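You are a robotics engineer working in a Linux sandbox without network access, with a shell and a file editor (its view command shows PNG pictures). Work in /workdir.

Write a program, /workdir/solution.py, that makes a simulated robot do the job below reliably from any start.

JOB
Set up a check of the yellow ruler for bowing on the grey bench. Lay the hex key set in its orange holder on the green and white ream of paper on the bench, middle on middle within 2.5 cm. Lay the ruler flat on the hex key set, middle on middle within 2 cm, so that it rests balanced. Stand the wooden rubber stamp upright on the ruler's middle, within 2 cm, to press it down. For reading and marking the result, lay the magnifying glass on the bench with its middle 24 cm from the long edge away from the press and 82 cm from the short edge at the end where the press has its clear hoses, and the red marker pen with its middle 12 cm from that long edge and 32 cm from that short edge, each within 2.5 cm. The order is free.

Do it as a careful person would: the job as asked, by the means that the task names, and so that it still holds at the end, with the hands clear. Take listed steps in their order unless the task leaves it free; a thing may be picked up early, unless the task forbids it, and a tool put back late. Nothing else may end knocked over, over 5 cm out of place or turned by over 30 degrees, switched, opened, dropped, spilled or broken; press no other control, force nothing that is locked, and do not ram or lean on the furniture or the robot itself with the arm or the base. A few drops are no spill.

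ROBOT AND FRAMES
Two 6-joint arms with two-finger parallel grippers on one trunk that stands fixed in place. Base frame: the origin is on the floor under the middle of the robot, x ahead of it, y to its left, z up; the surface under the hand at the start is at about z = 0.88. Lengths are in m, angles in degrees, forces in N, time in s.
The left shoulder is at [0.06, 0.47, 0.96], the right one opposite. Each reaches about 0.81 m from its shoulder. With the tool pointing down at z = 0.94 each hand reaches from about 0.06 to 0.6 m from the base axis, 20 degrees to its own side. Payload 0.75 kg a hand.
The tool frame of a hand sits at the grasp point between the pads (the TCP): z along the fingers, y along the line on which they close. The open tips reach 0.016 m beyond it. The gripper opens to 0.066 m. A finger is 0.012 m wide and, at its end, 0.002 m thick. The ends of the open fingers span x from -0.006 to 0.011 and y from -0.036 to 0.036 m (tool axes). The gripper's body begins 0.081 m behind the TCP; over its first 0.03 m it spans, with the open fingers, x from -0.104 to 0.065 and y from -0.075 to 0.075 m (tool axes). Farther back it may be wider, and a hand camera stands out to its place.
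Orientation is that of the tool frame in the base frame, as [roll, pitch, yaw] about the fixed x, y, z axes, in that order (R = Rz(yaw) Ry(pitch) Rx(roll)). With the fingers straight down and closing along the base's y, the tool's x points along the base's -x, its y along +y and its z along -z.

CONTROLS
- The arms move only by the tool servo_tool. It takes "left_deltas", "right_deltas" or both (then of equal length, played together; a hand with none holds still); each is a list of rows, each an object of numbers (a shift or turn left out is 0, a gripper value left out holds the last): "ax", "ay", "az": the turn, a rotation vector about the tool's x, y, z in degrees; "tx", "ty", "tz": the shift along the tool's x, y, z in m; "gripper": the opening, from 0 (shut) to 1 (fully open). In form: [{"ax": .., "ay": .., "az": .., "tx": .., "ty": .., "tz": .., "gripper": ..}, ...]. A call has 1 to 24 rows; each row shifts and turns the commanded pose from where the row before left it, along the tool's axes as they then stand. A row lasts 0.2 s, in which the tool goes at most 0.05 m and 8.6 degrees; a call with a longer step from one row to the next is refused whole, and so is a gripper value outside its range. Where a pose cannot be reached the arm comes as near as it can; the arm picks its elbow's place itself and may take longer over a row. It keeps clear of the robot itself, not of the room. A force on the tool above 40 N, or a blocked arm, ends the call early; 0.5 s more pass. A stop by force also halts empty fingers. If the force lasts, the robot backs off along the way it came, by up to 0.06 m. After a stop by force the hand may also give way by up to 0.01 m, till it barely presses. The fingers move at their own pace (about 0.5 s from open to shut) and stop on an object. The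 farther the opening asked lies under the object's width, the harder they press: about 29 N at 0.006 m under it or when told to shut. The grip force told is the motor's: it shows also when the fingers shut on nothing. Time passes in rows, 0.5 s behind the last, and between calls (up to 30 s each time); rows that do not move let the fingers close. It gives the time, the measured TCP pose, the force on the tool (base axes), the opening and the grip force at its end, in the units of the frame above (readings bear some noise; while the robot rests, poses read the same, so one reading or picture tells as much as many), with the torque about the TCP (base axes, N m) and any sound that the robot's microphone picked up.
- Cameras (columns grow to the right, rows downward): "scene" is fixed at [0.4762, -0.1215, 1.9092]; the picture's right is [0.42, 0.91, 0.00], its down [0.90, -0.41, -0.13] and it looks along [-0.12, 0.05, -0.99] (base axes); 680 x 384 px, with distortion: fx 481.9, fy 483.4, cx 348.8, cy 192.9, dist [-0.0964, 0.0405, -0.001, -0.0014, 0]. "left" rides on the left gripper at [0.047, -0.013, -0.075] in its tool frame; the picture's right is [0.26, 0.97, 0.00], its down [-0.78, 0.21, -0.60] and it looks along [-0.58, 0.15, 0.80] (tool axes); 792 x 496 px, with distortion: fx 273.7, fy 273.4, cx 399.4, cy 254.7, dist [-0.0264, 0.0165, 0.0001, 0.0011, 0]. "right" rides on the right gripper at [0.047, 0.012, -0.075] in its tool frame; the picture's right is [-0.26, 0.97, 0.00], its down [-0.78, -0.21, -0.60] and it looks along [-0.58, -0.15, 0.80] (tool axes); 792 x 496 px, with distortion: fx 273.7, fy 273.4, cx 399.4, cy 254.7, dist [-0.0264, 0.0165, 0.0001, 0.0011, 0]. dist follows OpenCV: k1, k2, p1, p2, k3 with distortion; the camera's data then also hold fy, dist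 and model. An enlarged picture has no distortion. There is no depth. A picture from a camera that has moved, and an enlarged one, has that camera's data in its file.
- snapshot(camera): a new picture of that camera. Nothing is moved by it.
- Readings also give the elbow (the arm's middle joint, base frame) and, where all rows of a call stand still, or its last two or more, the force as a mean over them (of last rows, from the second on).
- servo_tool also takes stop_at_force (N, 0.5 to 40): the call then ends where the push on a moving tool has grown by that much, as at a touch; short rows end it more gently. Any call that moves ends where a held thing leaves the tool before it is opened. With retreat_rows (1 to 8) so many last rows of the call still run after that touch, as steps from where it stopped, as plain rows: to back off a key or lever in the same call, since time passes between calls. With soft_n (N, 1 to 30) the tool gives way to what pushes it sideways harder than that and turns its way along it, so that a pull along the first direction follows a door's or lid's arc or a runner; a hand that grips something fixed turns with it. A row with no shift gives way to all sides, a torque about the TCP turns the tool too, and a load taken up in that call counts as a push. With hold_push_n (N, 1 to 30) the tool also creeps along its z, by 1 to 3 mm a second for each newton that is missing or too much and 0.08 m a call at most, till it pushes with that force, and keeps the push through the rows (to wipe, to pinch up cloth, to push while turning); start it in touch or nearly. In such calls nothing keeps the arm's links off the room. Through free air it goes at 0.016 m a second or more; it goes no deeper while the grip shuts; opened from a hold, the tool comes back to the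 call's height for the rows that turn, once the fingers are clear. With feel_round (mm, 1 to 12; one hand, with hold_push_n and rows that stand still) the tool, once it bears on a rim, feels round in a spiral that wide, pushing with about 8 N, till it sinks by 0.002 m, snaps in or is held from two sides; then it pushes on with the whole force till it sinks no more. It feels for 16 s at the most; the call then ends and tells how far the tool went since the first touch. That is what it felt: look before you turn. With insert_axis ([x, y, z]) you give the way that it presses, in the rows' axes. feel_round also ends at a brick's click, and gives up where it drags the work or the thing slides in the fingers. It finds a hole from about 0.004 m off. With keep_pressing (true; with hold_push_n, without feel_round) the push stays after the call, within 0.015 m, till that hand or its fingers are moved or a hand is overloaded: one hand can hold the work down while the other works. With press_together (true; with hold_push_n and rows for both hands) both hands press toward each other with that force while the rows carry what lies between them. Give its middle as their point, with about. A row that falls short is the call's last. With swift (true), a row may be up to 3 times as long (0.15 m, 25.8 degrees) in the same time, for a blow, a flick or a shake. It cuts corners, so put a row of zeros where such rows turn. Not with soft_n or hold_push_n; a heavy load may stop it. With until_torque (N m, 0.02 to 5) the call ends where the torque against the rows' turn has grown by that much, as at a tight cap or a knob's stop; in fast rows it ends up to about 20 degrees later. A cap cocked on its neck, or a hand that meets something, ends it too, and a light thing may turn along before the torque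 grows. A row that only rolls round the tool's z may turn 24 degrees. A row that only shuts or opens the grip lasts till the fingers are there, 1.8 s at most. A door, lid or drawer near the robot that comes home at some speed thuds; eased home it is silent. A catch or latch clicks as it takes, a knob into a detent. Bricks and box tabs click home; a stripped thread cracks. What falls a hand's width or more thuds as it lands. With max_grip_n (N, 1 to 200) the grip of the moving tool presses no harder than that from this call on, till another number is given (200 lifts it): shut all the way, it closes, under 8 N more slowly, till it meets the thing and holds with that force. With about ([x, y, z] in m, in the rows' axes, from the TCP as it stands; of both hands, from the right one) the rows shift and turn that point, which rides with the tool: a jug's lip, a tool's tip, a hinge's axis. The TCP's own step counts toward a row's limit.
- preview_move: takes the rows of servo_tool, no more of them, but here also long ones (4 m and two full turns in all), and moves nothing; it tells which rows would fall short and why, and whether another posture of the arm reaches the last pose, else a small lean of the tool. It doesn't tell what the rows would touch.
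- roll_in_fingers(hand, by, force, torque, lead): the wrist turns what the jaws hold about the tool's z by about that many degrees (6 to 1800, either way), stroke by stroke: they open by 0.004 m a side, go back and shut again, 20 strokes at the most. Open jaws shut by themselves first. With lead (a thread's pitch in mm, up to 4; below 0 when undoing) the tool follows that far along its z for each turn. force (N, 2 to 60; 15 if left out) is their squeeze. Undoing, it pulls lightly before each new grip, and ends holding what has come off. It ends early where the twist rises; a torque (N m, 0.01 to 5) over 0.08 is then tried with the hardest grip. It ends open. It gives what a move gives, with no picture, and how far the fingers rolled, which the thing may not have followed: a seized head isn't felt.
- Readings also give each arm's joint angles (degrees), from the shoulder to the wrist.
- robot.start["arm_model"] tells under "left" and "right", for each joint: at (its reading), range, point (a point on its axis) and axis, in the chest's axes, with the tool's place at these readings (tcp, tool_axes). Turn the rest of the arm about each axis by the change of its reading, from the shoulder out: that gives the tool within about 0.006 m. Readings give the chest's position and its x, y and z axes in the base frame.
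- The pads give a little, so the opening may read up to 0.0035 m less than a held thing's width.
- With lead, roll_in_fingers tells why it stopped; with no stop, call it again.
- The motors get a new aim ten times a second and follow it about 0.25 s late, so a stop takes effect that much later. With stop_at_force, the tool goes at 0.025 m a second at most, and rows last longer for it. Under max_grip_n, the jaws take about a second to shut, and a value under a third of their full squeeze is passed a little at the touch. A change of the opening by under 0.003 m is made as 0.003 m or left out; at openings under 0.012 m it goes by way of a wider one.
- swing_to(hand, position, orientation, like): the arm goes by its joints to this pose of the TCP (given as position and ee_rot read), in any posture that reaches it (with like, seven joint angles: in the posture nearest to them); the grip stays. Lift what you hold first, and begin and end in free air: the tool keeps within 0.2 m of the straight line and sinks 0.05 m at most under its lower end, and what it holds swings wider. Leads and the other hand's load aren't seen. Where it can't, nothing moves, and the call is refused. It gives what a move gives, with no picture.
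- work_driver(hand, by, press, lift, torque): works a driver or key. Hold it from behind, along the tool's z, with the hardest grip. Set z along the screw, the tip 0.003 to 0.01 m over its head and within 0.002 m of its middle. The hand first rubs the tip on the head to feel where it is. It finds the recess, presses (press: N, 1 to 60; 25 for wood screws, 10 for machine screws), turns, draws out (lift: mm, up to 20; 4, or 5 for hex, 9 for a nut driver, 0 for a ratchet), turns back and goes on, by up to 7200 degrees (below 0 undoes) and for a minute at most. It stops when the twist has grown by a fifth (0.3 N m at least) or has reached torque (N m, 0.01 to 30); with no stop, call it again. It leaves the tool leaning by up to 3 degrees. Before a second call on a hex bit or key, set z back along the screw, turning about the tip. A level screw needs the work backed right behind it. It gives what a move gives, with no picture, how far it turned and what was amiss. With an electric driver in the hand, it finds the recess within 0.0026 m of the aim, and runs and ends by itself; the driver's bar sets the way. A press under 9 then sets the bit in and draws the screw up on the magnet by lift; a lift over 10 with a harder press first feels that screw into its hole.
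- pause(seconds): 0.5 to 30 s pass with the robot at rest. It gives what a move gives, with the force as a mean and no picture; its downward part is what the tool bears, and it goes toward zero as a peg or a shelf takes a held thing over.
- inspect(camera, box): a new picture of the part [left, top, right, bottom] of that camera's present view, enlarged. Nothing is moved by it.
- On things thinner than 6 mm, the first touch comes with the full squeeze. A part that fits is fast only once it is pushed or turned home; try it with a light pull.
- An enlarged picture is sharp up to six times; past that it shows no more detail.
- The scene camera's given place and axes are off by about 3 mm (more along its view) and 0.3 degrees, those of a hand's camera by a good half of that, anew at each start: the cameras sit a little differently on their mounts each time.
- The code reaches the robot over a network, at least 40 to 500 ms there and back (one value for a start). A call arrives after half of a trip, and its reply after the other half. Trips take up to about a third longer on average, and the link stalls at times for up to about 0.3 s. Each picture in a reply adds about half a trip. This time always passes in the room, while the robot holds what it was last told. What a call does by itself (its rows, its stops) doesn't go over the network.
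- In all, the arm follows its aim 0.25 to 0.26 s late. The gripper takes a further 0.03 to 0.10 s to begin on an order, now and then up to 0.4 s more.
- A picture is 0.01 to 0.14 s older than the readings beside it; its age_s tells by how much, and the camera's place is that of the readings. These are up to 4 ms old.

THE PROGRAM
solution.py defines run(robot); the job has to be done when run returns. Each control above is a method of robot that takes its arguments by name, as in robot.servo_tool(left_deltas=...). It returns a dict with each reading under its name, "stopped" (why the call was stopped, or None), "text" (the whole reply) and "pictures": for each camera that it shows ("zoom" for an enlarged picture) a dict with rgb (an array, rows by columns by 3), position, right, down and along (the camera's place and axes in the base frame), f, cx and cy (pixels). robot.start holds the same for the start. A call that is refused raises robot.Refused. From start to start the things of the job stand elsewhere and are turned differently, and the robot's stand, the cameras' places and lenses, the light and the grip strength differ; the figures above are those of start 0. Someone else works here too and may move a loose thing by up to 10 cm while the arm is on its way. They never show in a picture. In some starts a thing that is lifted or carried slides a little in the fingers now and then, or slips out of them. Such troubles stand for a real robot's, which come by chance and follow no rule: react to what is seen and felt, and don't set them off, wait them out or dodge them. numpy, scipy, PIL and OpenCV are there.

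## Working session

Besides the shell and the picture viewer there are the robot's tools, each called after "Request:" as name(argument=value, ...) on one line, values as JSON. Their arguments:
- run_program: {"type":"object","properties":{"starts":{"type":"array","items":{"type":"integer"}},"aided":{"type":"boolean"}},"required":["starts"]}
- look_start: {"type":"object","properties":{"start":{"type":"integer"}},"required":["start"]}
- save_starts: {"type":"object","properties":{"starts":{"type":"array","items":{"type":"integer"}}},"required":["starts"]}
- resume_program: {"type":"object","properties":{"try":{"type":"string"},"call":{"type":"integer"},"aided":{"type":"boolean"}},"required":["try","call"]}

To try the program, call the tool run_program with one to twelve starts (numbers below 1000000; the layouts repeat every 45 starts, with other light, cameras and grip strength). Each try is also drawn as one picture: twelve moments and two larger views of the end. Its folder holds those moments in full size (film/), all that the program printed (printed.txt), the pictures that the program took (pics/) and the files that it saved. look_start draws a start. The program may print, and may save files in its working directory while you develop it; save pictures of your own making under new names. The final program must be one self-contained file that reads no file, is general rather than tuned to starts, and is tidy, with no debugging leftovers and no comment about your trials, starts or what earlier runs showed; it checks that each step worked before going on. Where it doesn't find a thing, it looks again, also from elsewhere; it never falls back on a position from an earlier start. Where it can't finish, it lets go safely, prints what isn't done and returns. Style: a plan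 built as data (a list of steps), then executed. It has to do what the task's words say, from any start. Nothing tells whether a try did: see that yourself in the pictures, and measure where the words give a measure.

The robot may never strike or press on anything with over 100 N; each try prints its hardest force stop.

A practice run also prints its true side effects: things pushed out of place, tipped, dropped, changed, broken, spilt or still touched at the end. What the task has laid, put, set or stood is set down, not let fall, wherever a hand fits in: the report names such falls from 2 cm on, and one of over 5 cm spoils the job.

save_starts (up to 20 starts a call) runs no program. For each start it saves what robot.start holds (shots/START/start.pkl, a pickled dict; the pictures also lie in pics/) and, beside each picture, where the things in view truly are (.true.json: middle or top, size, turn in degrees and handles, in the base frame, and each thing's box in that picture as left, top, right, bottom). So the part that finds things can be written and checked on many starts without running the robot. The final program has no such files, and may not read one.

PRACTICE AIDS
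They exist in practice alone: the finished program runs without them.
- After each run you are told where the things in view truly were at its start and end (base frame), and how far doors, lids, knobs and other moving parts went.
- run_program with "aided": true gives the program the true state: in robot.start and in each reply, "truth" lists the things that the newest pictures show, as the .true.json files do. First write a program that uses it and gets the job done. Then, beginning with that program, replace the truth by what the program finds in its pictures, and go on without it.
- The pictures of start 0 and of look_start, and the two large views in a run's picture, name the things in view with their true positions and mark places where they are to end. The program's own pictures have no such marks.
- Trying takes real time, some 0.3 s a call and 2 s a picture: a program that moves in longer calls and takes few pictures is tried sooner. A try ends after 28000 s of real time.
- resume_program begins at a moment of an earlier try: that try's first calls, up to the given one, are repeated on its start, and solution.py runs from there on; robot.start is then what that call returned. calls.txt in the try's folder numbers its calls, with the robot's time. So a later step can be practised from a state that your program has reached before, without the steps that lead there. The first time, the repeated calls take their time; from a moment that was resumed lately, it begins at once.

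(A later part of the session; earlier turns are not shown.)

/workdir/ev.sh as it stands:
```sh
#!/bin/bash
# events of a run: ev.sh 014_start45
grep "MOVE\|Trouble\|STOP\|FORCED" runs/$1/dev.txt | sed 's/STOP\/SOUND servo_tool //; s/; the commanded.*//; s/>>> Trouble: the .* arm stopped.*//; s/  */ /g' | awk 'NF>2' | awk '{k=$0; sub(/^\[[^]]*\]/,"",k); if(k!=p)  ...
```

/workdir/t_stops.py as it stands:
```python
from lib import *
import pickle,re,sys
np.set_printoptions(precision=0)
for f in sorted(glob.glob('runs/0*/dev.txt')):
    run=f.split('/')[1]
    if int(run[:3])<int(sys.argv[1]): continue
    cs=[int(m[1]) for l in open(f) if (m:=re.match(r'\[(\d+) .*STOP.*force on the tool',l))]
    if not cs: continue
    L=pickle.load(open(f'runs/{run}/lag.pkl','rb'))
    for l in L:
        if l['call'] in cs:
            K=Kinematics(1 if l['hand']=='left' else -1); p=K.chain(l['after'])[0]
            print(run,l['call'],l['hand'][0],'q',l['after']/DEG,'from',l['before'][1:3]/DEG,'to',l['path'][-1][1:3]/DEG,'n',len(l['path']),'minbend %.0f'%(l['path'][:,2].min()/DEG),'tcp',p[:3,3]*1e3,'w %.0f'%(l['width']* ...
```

Request:
run_program(starts=[288,289,290,291,292,293,294,295,296,297,298,299])

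```text
start 288: the program ran to its end; ended at 348 s after 283 calls; force stops 0; side effects: none; picture: runs/046_start288/film.png
truly, at the start (base frame, m): hex key set middle [0.377, 0.3, 0.894], turned 180.0 degrees; ream of paper middle [0.525, 0.055, 0.906], turned -3.0 degrees; ruler middle [0.379, -0.089, 0.881], turned 180.0 degrees; rubber stamp middle [0.327, -0.197, 0.919], turned 180.0 degrees; magnifying glass middle [0.327, -0.446, 0.889], turned 180.0 degrees; layout bench top [0.57, -0.28, 0.88], turned 180.0 degrees; marker pen middle [0.309, 0.367, 0.889], turned 180.0 degrees; blank blue card middle [0.62, 0.245, 0.88], its own corners [[0.52, 0.397, 0.88], [0.51, 0.1, 0.88], [0.72, 0.093, 0.88], [0.73, 0.389, 0.88]], 100% lying open
truly, at the end (base frame, m): hex key set middle [0.525, 0.055, 0.946], turned 137.0 degrees; ream of paper middle [0.525, 0.055, 0.906], turned -3.0 degrees; ruler middle [0.526, 0.057, 0.962], turned -133.0 degrees; rubber stamp middle [0.531, 0.056, 1.002], turned -134.0 degrees; magnifying glass middle [0.452, -0.303, 0.889], turned -113.0 degrees; layout bench top [0.57, -0.28, 0.88], turned 180.0 degrees; marker pen middle [0.343, 0.199, 0.889], turned 177.0 degrees
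truly, parts that move: air blast knob turns from -120 (shut) to 120 (open) degrees: 0 at the start, 0 to 0 on the way, 0 at the end
All is done.

start 289: the program ran to its end; ended at 412 s after 343 calls; force stops 1, the hardest at 40 N; side effects: none; picture: runs/046_start289/film.png
truly, at the start (base frame, m): hex key set middle [0.342, 0.136, 0.894], turned -180.0 degrees; ream of paper middle [0.428, -0.079, 0.906], turned -12.0 degrees; ruler middle [0.376, -0.233, 0.881], turned -180.0 degrees; rubber stamp middle [0.369, -0.283, 0.919], turned -180.0 degrees; magnifying glass middle [0.381, -0.459, 0.889], turned -180.0 degrees; layout bench top [0.57, -0.33, 0.88], turned -180.0 degrees; marker pen middle [0.421, 0.323, 0.889], turned -180.0 degrees; blank blue card middle [0.62, 0.195, 0.88], its own corners [[0.52, 0.347, 0.88], [0.51, 0.05, 0.88], [0.72, 0.043, 0.88], [0.73, 0.34, 0.88]], 100% lying open; finished work tray middle [0.615, -0.495, 0.895], turned -90.0 degrees; gold flower proof card middle [0.615, -0.495, 0.884], its own corners [[0.51, -0.347, 0.884], [0.51, -0.644, 0.884], [0.72, -0.644, 0.884], [0.72, -0.347, 0.884]], 100% lying open
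truly, at the end (base frame, m): hex key set middle [0.429, -0.078, 0.946], turned -62.0 degrees; ream of paper middle [0.428, -0.079, 0.906], turned -12.0 degrees; ruler middle [0.43, -0.077, 0.961], turned -132.0 degrees; rubber stamp middle [0.43, -0.077, 1.002], turned -142.0 degrees; magnifying glass middle [0.454, -0.35, 0.889], turned -111.0 degrees; layout bench top [0.57, -0.33, 0.88], turned -180.0 degrees; marker pen middle [0.342, 0.148, 0.889], turned 169.0 degrees
truly, parts that move: spray bottle trigger turns from 0 (shut) to 20 (open) degrees: -0 at the start, -0 to -0 on the way, -0 at the end
Trouble: the left arm stopped in row 10 (left hand): the held thing left the tool; the com
Trouble: the left arm stopped in row 3 (left hand): the force on the tool passed its limit
All is done.

start 290: the program ran to its end; ended at 360 s after 296 calls; force stops 0; side effects: none; picture: runs/046_start290/film.png
truly, at the start (base frame, m): hex key set middle [0.292, 0.329, 0.894], turned 180.0 degrees; ream of paper middle [0.47, 0.19, 0.906], turned 180.0 degrees; ruler middle [0.438, -0.01, 0.881], turned 180.0 degrees; rubber stamp middle [0.386, -0.129, 0.919], turned 180.0 degrees; magnifying glass middle [0.339, -0.315, 0.889], turned 180.0 degrees; layout bench top [0.57, -0.13, 0.88], turned 180.0 degrees; marker pen middle [0.441, 0.419, 0.889], turned 180.0 degrees; finished work tray middle [0.615, -0.295, 0.895], turned -90.0 degrees; gold flower proof card middle [0.615, -0.295, 0.884], its own corners [[0.51, -0.147, 0.884], [0.51, -0.444, 0.884], [0.72, -0.444, 0.884], [0.72, -0.147, 0.884]], 100% lying open; blank blue card middle [0.62, 0.395, 0.88], its own corners [[0.52, 0.547, 0.88], [0.51, 0.25, 0.88], [0.72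, 0.243, 0.88], [0.73, 0.539, 0.88]], 100% lying open
truly, at the end (base frame, m): hex key set middle [0.472, 0.188, 0.946], turned -160.0 degrees; ream of paper middle [0.47, 0.19, 0.906], turned 180.0 degrees; ruler middle [0.474, 0.186, 0.962], turned 129.0 degrees; rubber stamp middle [0.472, 0.185, 1.002], turned 140.0 degrees; magnifying glass middle [0.452, -0.15, 0.889], turned -140.0 degrees; layout bench top [0.57, -0.13, 0.88], turned 180.0 degrees; marker pen middle [0.341, 0.346, 0.889], turned -180.0 degrees
truly, parts that move: air blast knob turns from -120 (shut) to 120 (open) degrees: 0 at the start, 0 to 0 on the way, 0 at the end
All is done.

start 291: the program ran to its end; ended at 376 s after 367 calls; force stops 0; side effects: none; picture: runs/046_start291/film.png
truly, at the start (base frame, m): hex key set middle [0.355, 0.164, 0.894], turned 180.0 degrees; ream of paper middle [0.462, 0.001, 0.906], turned -176.0 degrees; ruler middle [0.425, -0.19, 0.881], turned 180.0 degrees; rubber stamp middle [0.357, -0.27, 0.919], turned 180.0 degrees; magnifying glass middle [0.292, -0.349, 0.889], turned 180.0 degrees; layout bench top [0.57, -0.33, 0.88], turned 180.0 degrees; marker pen middle [0.296, 0.353, 0.889], turned 180.0 degrees; finished work tray middle [0.615, -0.495, 0.895], turned -90.0 degrees; gold flower proof card middle [0.615, -0.495, 0.884], its own corners [[0.51, -0.347, 0.884], [0.51, -0.644, 0.884], [0.72, -0.644, 0.884], [0.72, -0.347, 0.884]], 100% lying open; blank blue card middle [0.62, 0.195, 0.88], its own corners [[0.52, 0.347, 0.88], [0.51, 0.05, 0.88], [0.72, 0.043, 0.88], [0.73, 0.339, 0.88]], 100% lying open; red foil roll middle [0.81, -0.33, 0.942], turned -80.0 degrees; silver foil roll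 middle [0.82, -0.42, 0.942], turned -100.0 degrees
truly, at the end (base frame, m): hex key set middle [0.461, 0.0, 0.946], turned 134.0 degrees; ream of paper middle [0.462, 0.001, 0.906], turned -176.0 degrees; ruler middle [0.461, 0.001, 0.962], turned 51.0 degrees; rubber stamp middle [0.459, -0.002, 1.002], turned -136.0 degrees; magnifying glass middle [0.45, -0.351, 0.889], turned -105.0 degrees; layout bench top [0.57, -0.33, 0.88], turned 180.0 degrees; marker pen middle [0.34, 0.147, 0.889], turned -155.0 degrees
truly, parts that move: air blast knob turns from -120 (shut) to 120 (open) degrees: 0 at the start, 0 to 0 on the way, 0 at the end
Trouble: the hex key set is not where it was.
All is done.

start 292: the program ran to its end; ended at 549 s after 439 calls; force stops 0; side effects: none; picture: runs/046_start292/film.png
truly, at the start (base frame, m): hex key set middle [0.426, 0.14, 0.894], turned -180.0 degrees; ream of paper middle [0.591, -0.102, 0.906], turned 84.0 degrees; ruler middle [0.313, -0.241, 0.881], turned 180.0 degrees; rubber stamp middle [0.419, -0.304, 0.919], turned -180.0 degrees; magnifying glass middle [0.34, -0.57, 0.889], turned -180.0 degrees; layout bench top [0.57, -0.38, 0.88], turned -180.0 degrees; marker pen middle [0.397, 0.314, 0.889], turned -180.0 degrees; finished work tray middle [0.615, -0.545, 0.895], turned -90.0 degrees; gold flower proof card middle [0.615, -0.545, 0.884], its own corners [[0.51, -0.397, 0.884], [0.51, -0.694, 0.884], [0.72, -0.694, 0.884], [0.72, -0.397, 0.884]], 100% lying open; blank blue card middle [0.62, 0.145, 0.88], its own corners [[0.52, 0.297, 0.88], [0.51, 0.0, 0.88], [0.72, -0.007, 0.88], [0.73, 0.29, 0.88]], 100% lying open
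truly, at the end (base frame, m): hex key set middle [0.59, -0.102, 0.946], turned 14.0 degrees; ream of paper middle [0.591, -0.102, 0.906], turned 84.0 degrees; ruler middle [0.591, -0.104, 0.962], turned -117.0 degrees; rubber stamp middle [0.588, -0.102, 1.002], turned -117.0 degrees; magnifying glass middle [0.455, -0.397, 0.889], turned -107.0 degrees; layout bench top [0.57, -0.38, 0.88], turned -180.0 degrees; marker pen middle [0.344, 0.098, 0.889], turned 124.0 degrees
truly, parts that move: air blast knob turns from -120 (shut) to 120 (open) degrees: 0 at the start, 0 to 0 on the way, 0 at the end
Trouble: the right arm stopped in row 10 (right hand): the held thing left the tool; the c
Trouble: the hex key set is not where it was.
Trouble: the right arm stopped in row 6 (right hand): the held thing left the tool; the co
All is done.

start 293: the program ran to its end; ended at 520 s after 446 calls; force stops 0; side effects: none; picture: runs/046_start293/film.png
truly, at the start (base frame, m): hex key set middle [0.516, 0.359, 0.894], turned -180.0 degrees; ream of paper middle [0.583, 0.191, 0.906], turned 176.0 degrees; ruler middle [0.535, -0.007, 0.881], turned -180.0 degrees; rubber stamp middle [0.635, -0.133, 0.919], turned -180.0 degrees; magnifying glass middle [0.41, -0.424, 0.889], turned -180.0 degrees; layout bench top [0.67, -0.23, 0.88], turned -180.0 degrees; marker pen middle [0.422, 0.472, 0.889], turned -180.0 degrees
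truly, at the end (base frame, m): hex key set middle [0.607, 0.19, 0.946], turned 167.0 degrees; ream of paper middle [0.607, 0.191, 0.906], turned 176.0 degrees; ruler middle [0.608, 0.19, 0.962], turned 106.0 degrees; rubber stamp middle [0.609, 0.189, 1.002], turned -94.0 degrees; magnifying glass middle [0.551, -0.245, 0.889], turned -144.0 degrees; layout bench top [0.67, -0.23, 0.88], turned -180.0 degrees; marker pen middle [0.438, 0.25, 0.889], turned 86.0 degrees
truly, parts that move: air blast knob turns from -120 (shut) to 120 (open) degrees: 0 at the start, 0 to 0 on the way, 0 at the end
Trouble: the ruler is not where it was.
All is done.

start 294: the program ran to its end; ended at 409 s after 373 calls; force stops 0; side effects: none; picture: runs/046_start294/film.png
truly, at the start (base frame, m): hex key set middle [0.397, 0.187, 0.894], turned -180.0 degrees; ream of paper middle [0.497, 0.021, 0.906], turned 179.0 degrees; ruler middle [0.401, -0.109, 0.881], turned -180.0 degrees; rubber stamp middle [0.477, -0.197, 0.919], turned -180.0 degrees; magnifying glass middle [0.373, -0.358, 0.889], turned -180.0 degrees; layout bench top [0.62, -0.28, 0.88], turned -180.0 degrees; marker pen middle [0.386, 0.405, 0.889], turned -180.0 degrees
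truly, at the end (base frame, m): hex key set middle [0.497, 0.021, 0.946], turned 128.0 degrees; ream of paper middle [0.497, 0.021, 0.906], turned 179.0 degrees; ruler middle [0.496, 0.021, 0.962], turned -131.0 degrees; rubber stamp middle [0.496, 0.023, 1.002], turned -131.0 degrees; magnifying glass middle [0.507, -0.301, 0.889], turned -141.0 degrees; layout bench top [0.62, -0.28, 0.88], turned -180.0 degrees; marker pen middle [0.392, 0.2, 0.889], turned 140.0 degrees
truly, parts that move: air blast knob turns from -120 (shut) to 120 (open) degrees: 0 at the start, 0 to 0 on the way, 0 at the end
All is done.

start 295: the program ran to its end; ended at 417 s after 354 calls; force stops 0; side effects: none; picture: runs/046_start295/film.png
truly, at the start (base frame, m): hex key set middle [0.311, 0.159, 0.894], turned 180.0 degrees; ream of paper middle [0.471, -0.039, 0.906], turned 171.0 degrees; ruler middle [0.399, -0.227, 0.881], turned 180.0 degrees; rubber stamp middle [0.335, -0.334, 0.919], turned 180.0 degrees; magnifying glass middle [0.327, -0.528, 0.889], turned 180.0 degrees; layout bench top [0.57, -0.33, 0.88], turned 180.0 degrees; marker pen middle [0.317, 0.365, 0.889], turned 180.0 degrees; blank blue card middle [0.62, 0.195, 0.88], its own corners [[0.52, 0.347, 0.88], [0.51, 0.05, 0.88], [0.72, 0.043, 0.88], [0.73, 0.339, 0.88]], 100% lying open
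truly, at the end (base frame, m): hex key set middle [0.471, -0.039, 0.946], turned 131.0 degrees; ream of paper middle [0.471, -0.039, 0.906], turned 171.0 degrees; ruler middle [0.472, -0.038, 0.962], turned -129.0 degrees; rubber stamp middle [0.468, -0.037, 1.002], turned -149.0 degrees; magnifying glass middle [0.454, -0.352, 0.889], turned 92.0 degrees; layout bench top [0.57, -0.33, 0.88], turned 180.0 degrees; marker pen middle [0.345, 0.145, 0.889], turned 142.0 degrees
truly, parts that move: air blast knob turns from -120 (shut) to 120 (open) degrees: 0 at the start, 0 to 0 on the way, 0 at the end; spray bottle trigger turns from 0 (shut) to 20 (open) degrees: -0 at the start, -0 to -0 on the way, -0 at the end
Trouble: the marker pen is not where it was.
Trouble: the right arm stopped in row 12 (right hand): the held thing left the tool; the c
All is done.

start 296: the program ran to its end; ended at 392 s after 349 calls; force stops 0; side effects: none; picture: runs/046_start296/film.png
truly, at the start (base frame, m): hex key set middle [0.472, 0.218, 0.894], turned -180.0 degrees; ream of paper middle [0.448, -0.033, 0.906], turned -3.0 degrees; ruler middle [0.367, -0.165, 0.881], turned -180.0 degrees; rubber stamp middle [0.405, -0.323, 0.919], turned -180.0 degrees; magnifying glass middle [0.414, -0.407, 0.889], turned -180.0 degrees; layout bench top [0.62, -0.33, 0.88], turned -180.0 degrees; marker pen middle [0.481, 0.304, 0.889], turned -180.0 degrees
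truly, at the end (base frame, m): hex key set middle [0.451, -0.034, 0.946], turned 127.0 degrees; ream of paper middle [0.448, -0.033, 0.906], turned -3.0 degrees; ruler middle [0.45, -0.035, 0.962], turned -134.0 degrees; rubber stamp middle [0.45, -0.034, 1.002], turned -146.0 degrees; magnifying glass middle [0.504, -0.353, 0.889], turned -103.0 degrees; layout bench top [0.62, -0.33, 0.88], turned -180.0 degrees; marker pen middle [0.389, 0.15, 0.889], turned 136.0 degrees
truly, parts that move: spray bottle trigger turns from 0 (shut) to 20 (open) degrees: -0 at the start, -0 to -0 on the way, -0 at the end
Trouble: the ruler is not where it was.
All is done.

start 297: the program ran to its end; ended at 517 s after 435 calls; force stops 0; side effects: none; picture: runs/046_start297/film.png
truly, at the start (base frame, m): hex key set middle [0.428, 0.309, 0.894], turned 180.0 degrees; ream of paper middle [0.575, 0.104, 0.906], turned 9.0 degrees; ruler middle [0.37, -0.106, 0.881], turned 180.0 degrees; rubber stamp middle [0.343, -0.249, 0.919], turned 180.0 degrees; magnifying glass middle [0.32, -0.463, 0.889], turned 180.0 degrees; layout bench top [0.57, -0.23, 0.88], turned 180.0 degrees; marker pen middle [0.377, 0.481, 0.889], turned 180.0 degrees; blank blue card middle [0.62, 0.295, 0.88], its own corners [[0.52, 0.447, 0.88], [0.51, 0.15, 0.88], [0.72, 0.143, 0.88], [0.73, 0.439, 0.88]], 100% lying open; finished work tray middle [0.615, -0.395, 0.895], turned -90.0 degrees; gold flower proof card middle [0.615, -0.395, 0.884], its own corners [[0.51, -0.247, 0.884], [0.51, -0.544, 0.884], [0.72, -0.544, 0.884], [0.72, -0.247, 0.884]], 100% lying open
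truly, at the end (base frame, m): hex key set middle [0.576, 0.104, 0.946], turned 159.0 degrees; ream of paper middle [0.575, 0.104, 0.906], turned 9.0 degrees; ruler middle [0.577, 0.106, 0.962], turned -72.0 degrees; rubber stamp middle [0.577, 0.105, 1.002], turned -82.0 degrees; magnifying glass middle [0.454, -0.249, 0.889], turned -111.0 degrees; layout bench top [0.57, -0.23, 0.88], turned 180.0 degrees; marker pen middle [0.343, 0.247, 0.889], turned 139.0 degrees
truly, parts that move: air blast knob turns from -120 (shut) to 120 (open) degrees: 0 at the start, 0 to 0 on the way, 0 at the end
Trouble: the hex key set is not where it was.
Trouble: the left arm stopped in row 11 (left hand): the held thing left the tool; the com
All is done.

start 298: the program ran to its end; ended at 436 s after 318 calls; force stops 0; side effects: none; picture: runs/046_start298/film.png
truly, at the start (base frame, m): hex key set middle [0.483, 0.128, 0.894], turned 180.0 degrees; ream of paper middle [0.52, -0.06, 0.906], turned 180.0 degrees; ruler middle [0.373, -0.195, 0.881], turned 180.0 degrees; rubber stamp middle [0.513, -0.255, 0.919], turned 180.0 degrees; magnifying glass middle [0.376, -0.53, 0.889], turned 180.0 degrees; layout bench top [0.62, -0.38, 0.88], turned 180.0 degrees; marker pen middle [0.421, 0.249, 0.889], turned 180.0 degrees
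truly, at the end (base frame, m): hex key set middle [0.52, -0.061, 0.946], turned 130.0 degrees; ream of paper middle [0.52, -0.06, 0.906], turned 180.0 degrees; ruler middle [0.518, -0.061, 0.962], turned -140.0 degrees; rubber stamp middle [0.519, -0.062, 1.002], turned -149.0 degrees; magnifying glass middle [0.507, -0.397, 0.889], turned -141.0 degrees; layout bench top [0.62, -0.38, 0.88], turned 180.0 degrees; marker pen middle [0.391, 0.1, 0.889], turned 170.0 degrees
truly, parts that move: air blast knob turns from -120 (shut) to 120 (open) degrees: 0 at the start, 0 to 0 on the way, 0 at the end
All is done.

start 299: the program ran to its end; ended at 404 s after 344 calls; force stops 0; side effects: none; picture: runs/046_start299/film.png
truly, at the start (base frame, m): hex key set middle [0.357, 0.239, 0.894], turned 180.0 degrees; ream of paper middle [0.457, 0.075, 0.906], turned -8.0 degrees; ruler middle [0.361, -0.191, 0.881], turned 180.0 degrees; rubber stamp middle [0.326, -0.247, 0.919], turned 180.0 degrees; magnifying glass middle [0.369, -0.428, 0.889], turned 180.0 degrees; layout bench top [0.57, -0.28, 0.88], turned 180.0 degrees; marker pen middle [0.348, 0.432, 0.889], turned 180.0 degrees; blank blue card middle [0.62, 0.245, 0.88], its own corners [[0.52, 0.397, 0.88], [0.51, 0.1, 0.88], [0.72, 0.093, 0.88], [0.73, 0.389, 0.88]], 100% lying open
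truly, at the end (base frame, m): hex key set middle [0.455, 0.06, 0.946], turned -50.0 degrees; ream of paper middle [0.455, 0.06, 0.906], turned -10.0 degrees; ruler middle [0.454, 0.062, 0.962], turned 49.0 degrees; rubber stamp middle [0.455, 0.064, 1.002], turned -140.0 degrees; magnifying glass middle [0.456, -0.29, 0.889], turned -110.0 degrees; layout bench top [0.57, -0.28, 0.88], turned 180.0 degrees; marker pen middle [0.341, 0.21, 0.889], turned 171.0 degrees
truly, parts that move: air blast knob turns from -120 (shut) to 120 (open) degrees: 0 at the start, 0 to 0 on the way, 0 at the end; spray bottle trigger turns from 0 (shut) to 20 (open) degrees: -0 at the start, -0 to -0 on the way, -0 at the end
Trouble: the ruler is not where it was.
All is done.
```

```bash
cd /workdir && ./ev.sh 046_start289; python3 t_stops.py 46; n=$(grep -n "force on the tool" runs/046_start289/dev.txt | head -1 | cut -d: -f1); sed -n "$((n-12)),$((n+6))p" runs/046_start289/dev.txt | cut -c1-330
```

```text
[10 t3] MOVE hex key set left cost 1.1 lean 38 up 1 roll 0 s -2 to [425. -78.1 946.5] yaw -52
[34 t43] stopped in row 10 (left hand): the held thing left the tool
[46 t53] MOVE marker pen left cost 0.1 lean 7 up 1 roll 0 s 2 to [335.7 150.7 889.2] yaw -12
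[98 t114] MOVE magnifying glass right cost 1.6 lean 0 up 1 roll 0 s 10 to [ 449.3 -348.7 889. ] yaw 68
[159 t184] MOVE hex key set left cost 5.8 lean 38 up 1 roll 11 s 17 to [425. -78.1 946.5] yaw 118
[186 t241] stopped in row 3 (left hand): the force on the tool passed its limit at 40 N (the readings are from after the stop)
[193 t246] MOVE hex key set left cost 1.7 lean 38 up 1 roll 11 s 17 to [424.9 -78. 946.5] yaw 118
[229 t287] MOVE ruler right cost 4.1 lean 30 up 1 roll 0 s -31 to [426. -77.9 962. ] yaw 48
[294 t357] MOVE rubber stamp right cost 0.2 lean 23 up 1 roll 0 s -0 to [ 426.8 -77.3 1002.5] yaw 38
046_start289 186 l q [-48.  42.  36. -12.  97.  74.] from [45. 58.] to [36. 59.] n 44 minbend 36 tcp [ 401.   30. 1007.] w 36 
[175 t226]       line [ 0.7 -0.5 -7.7] off [-1.2  0.1  0.1 -0.2  0.1 -0.1]
[176 t227]       line [ 1.2 -0.1 -8.1] off [-0.8 -0.3 -0.1 -0.2 -0.  -0.1]
[177 t227]   look v36 reach 29 share 0.97 moved [ 0.8 -0.2 -1.  -0.1  0.2 -0. ] sd [0.8 0.5 0.6 0.2 0.3 0.3] grey [143. 135. 126.]
[177 t227]     shares {'rea': 0.88, 'hex': 0.99, 'mar': 1.0} target moved [-0.6 -0.2 -0.1]
[178 t229]       line [-0.4  0.3  0. ] off [-1.9  0.2 -3.   0.2  0.1 -0.1]
[179 t230]     settled in 2 [ 0.4 -0.2  1.4 -0.1 -0.2 -0.1] trim [-0.4 -0.4  0.6  0.2 -0.9  0.6]
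[180 t231]       line [-0.1  0.1 -7.9] off [-0.5  0.2  0.8 -0.2 -0.2  0. ]
[181 t232]       line [ 0.4 -0.1 -8.6] off [-0.   0.2  2.5 -0.4 -0.3 -0.1]
[182 t233]       line [ -0.1  -0.2 -10.4] off [ 0.1 -0.1  1.2 -0.3 -0.4  0.1]
[183 t234]       line [-0.1  0.1 -2.2] off [ 0.2  0.   0.5 -0.1 -0.  -0.1]
[183 t234]     settled in 1 [ 0.2  0.   0.5 -0.1 -0.  -0.1] trim [-0.4 -0.4  0.6  0.2 -0.9  0.6]
[184 t235]     grip 0.0 -> 38.4 f 27.8 moved [ 0.1  0.   0.2 -0.   0.  -0. ]
[186 t241] STOP/SOUND servo_tool stopped in row 3 (left hand): the force on the tool passed its limit at 40 N (the readings are from after the stop); the commanded pose is now the measured one t: 241.4 / left_position: [0.4011, 0.0303, 1.0067] / left_ee_rot: [178.5, 12.3, 55.9] / left_force: [-1.1, 0.4, -2.0] / left_torque: [-0.
[186 t241] >>> Trouble: the left arm stopped in row 3 (left hand): the force on the tool passed its limit at 40 N (the readings are from after the stop); the commanded pose is now the measured one.
[187 t246]   travelled left off [ 3.1  1.3 -1.5  0.1  0.5 -0.3] q [-26.  10.  88. -13.  83. 100.]
[193 t246] survey v37  rea:0.425,-0.078,0.880,168 rul:0.372,-0.233,0.880,-0 rub:0.366,-0.282,0.883,0 mar:0.338,0.148,0.880,-12 mag:0.450,-0.348,0.880,69
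[193 t246]    miss {'mar': 4, 'mag': 5}
[193 t246] MOVE hex key set left cost 1.7 lean 38 up 1 roll 11 s 17 to [424.9 -78.  946.5] yaw 118
[193 t246] >>> The left hand carries the hex key set.
```

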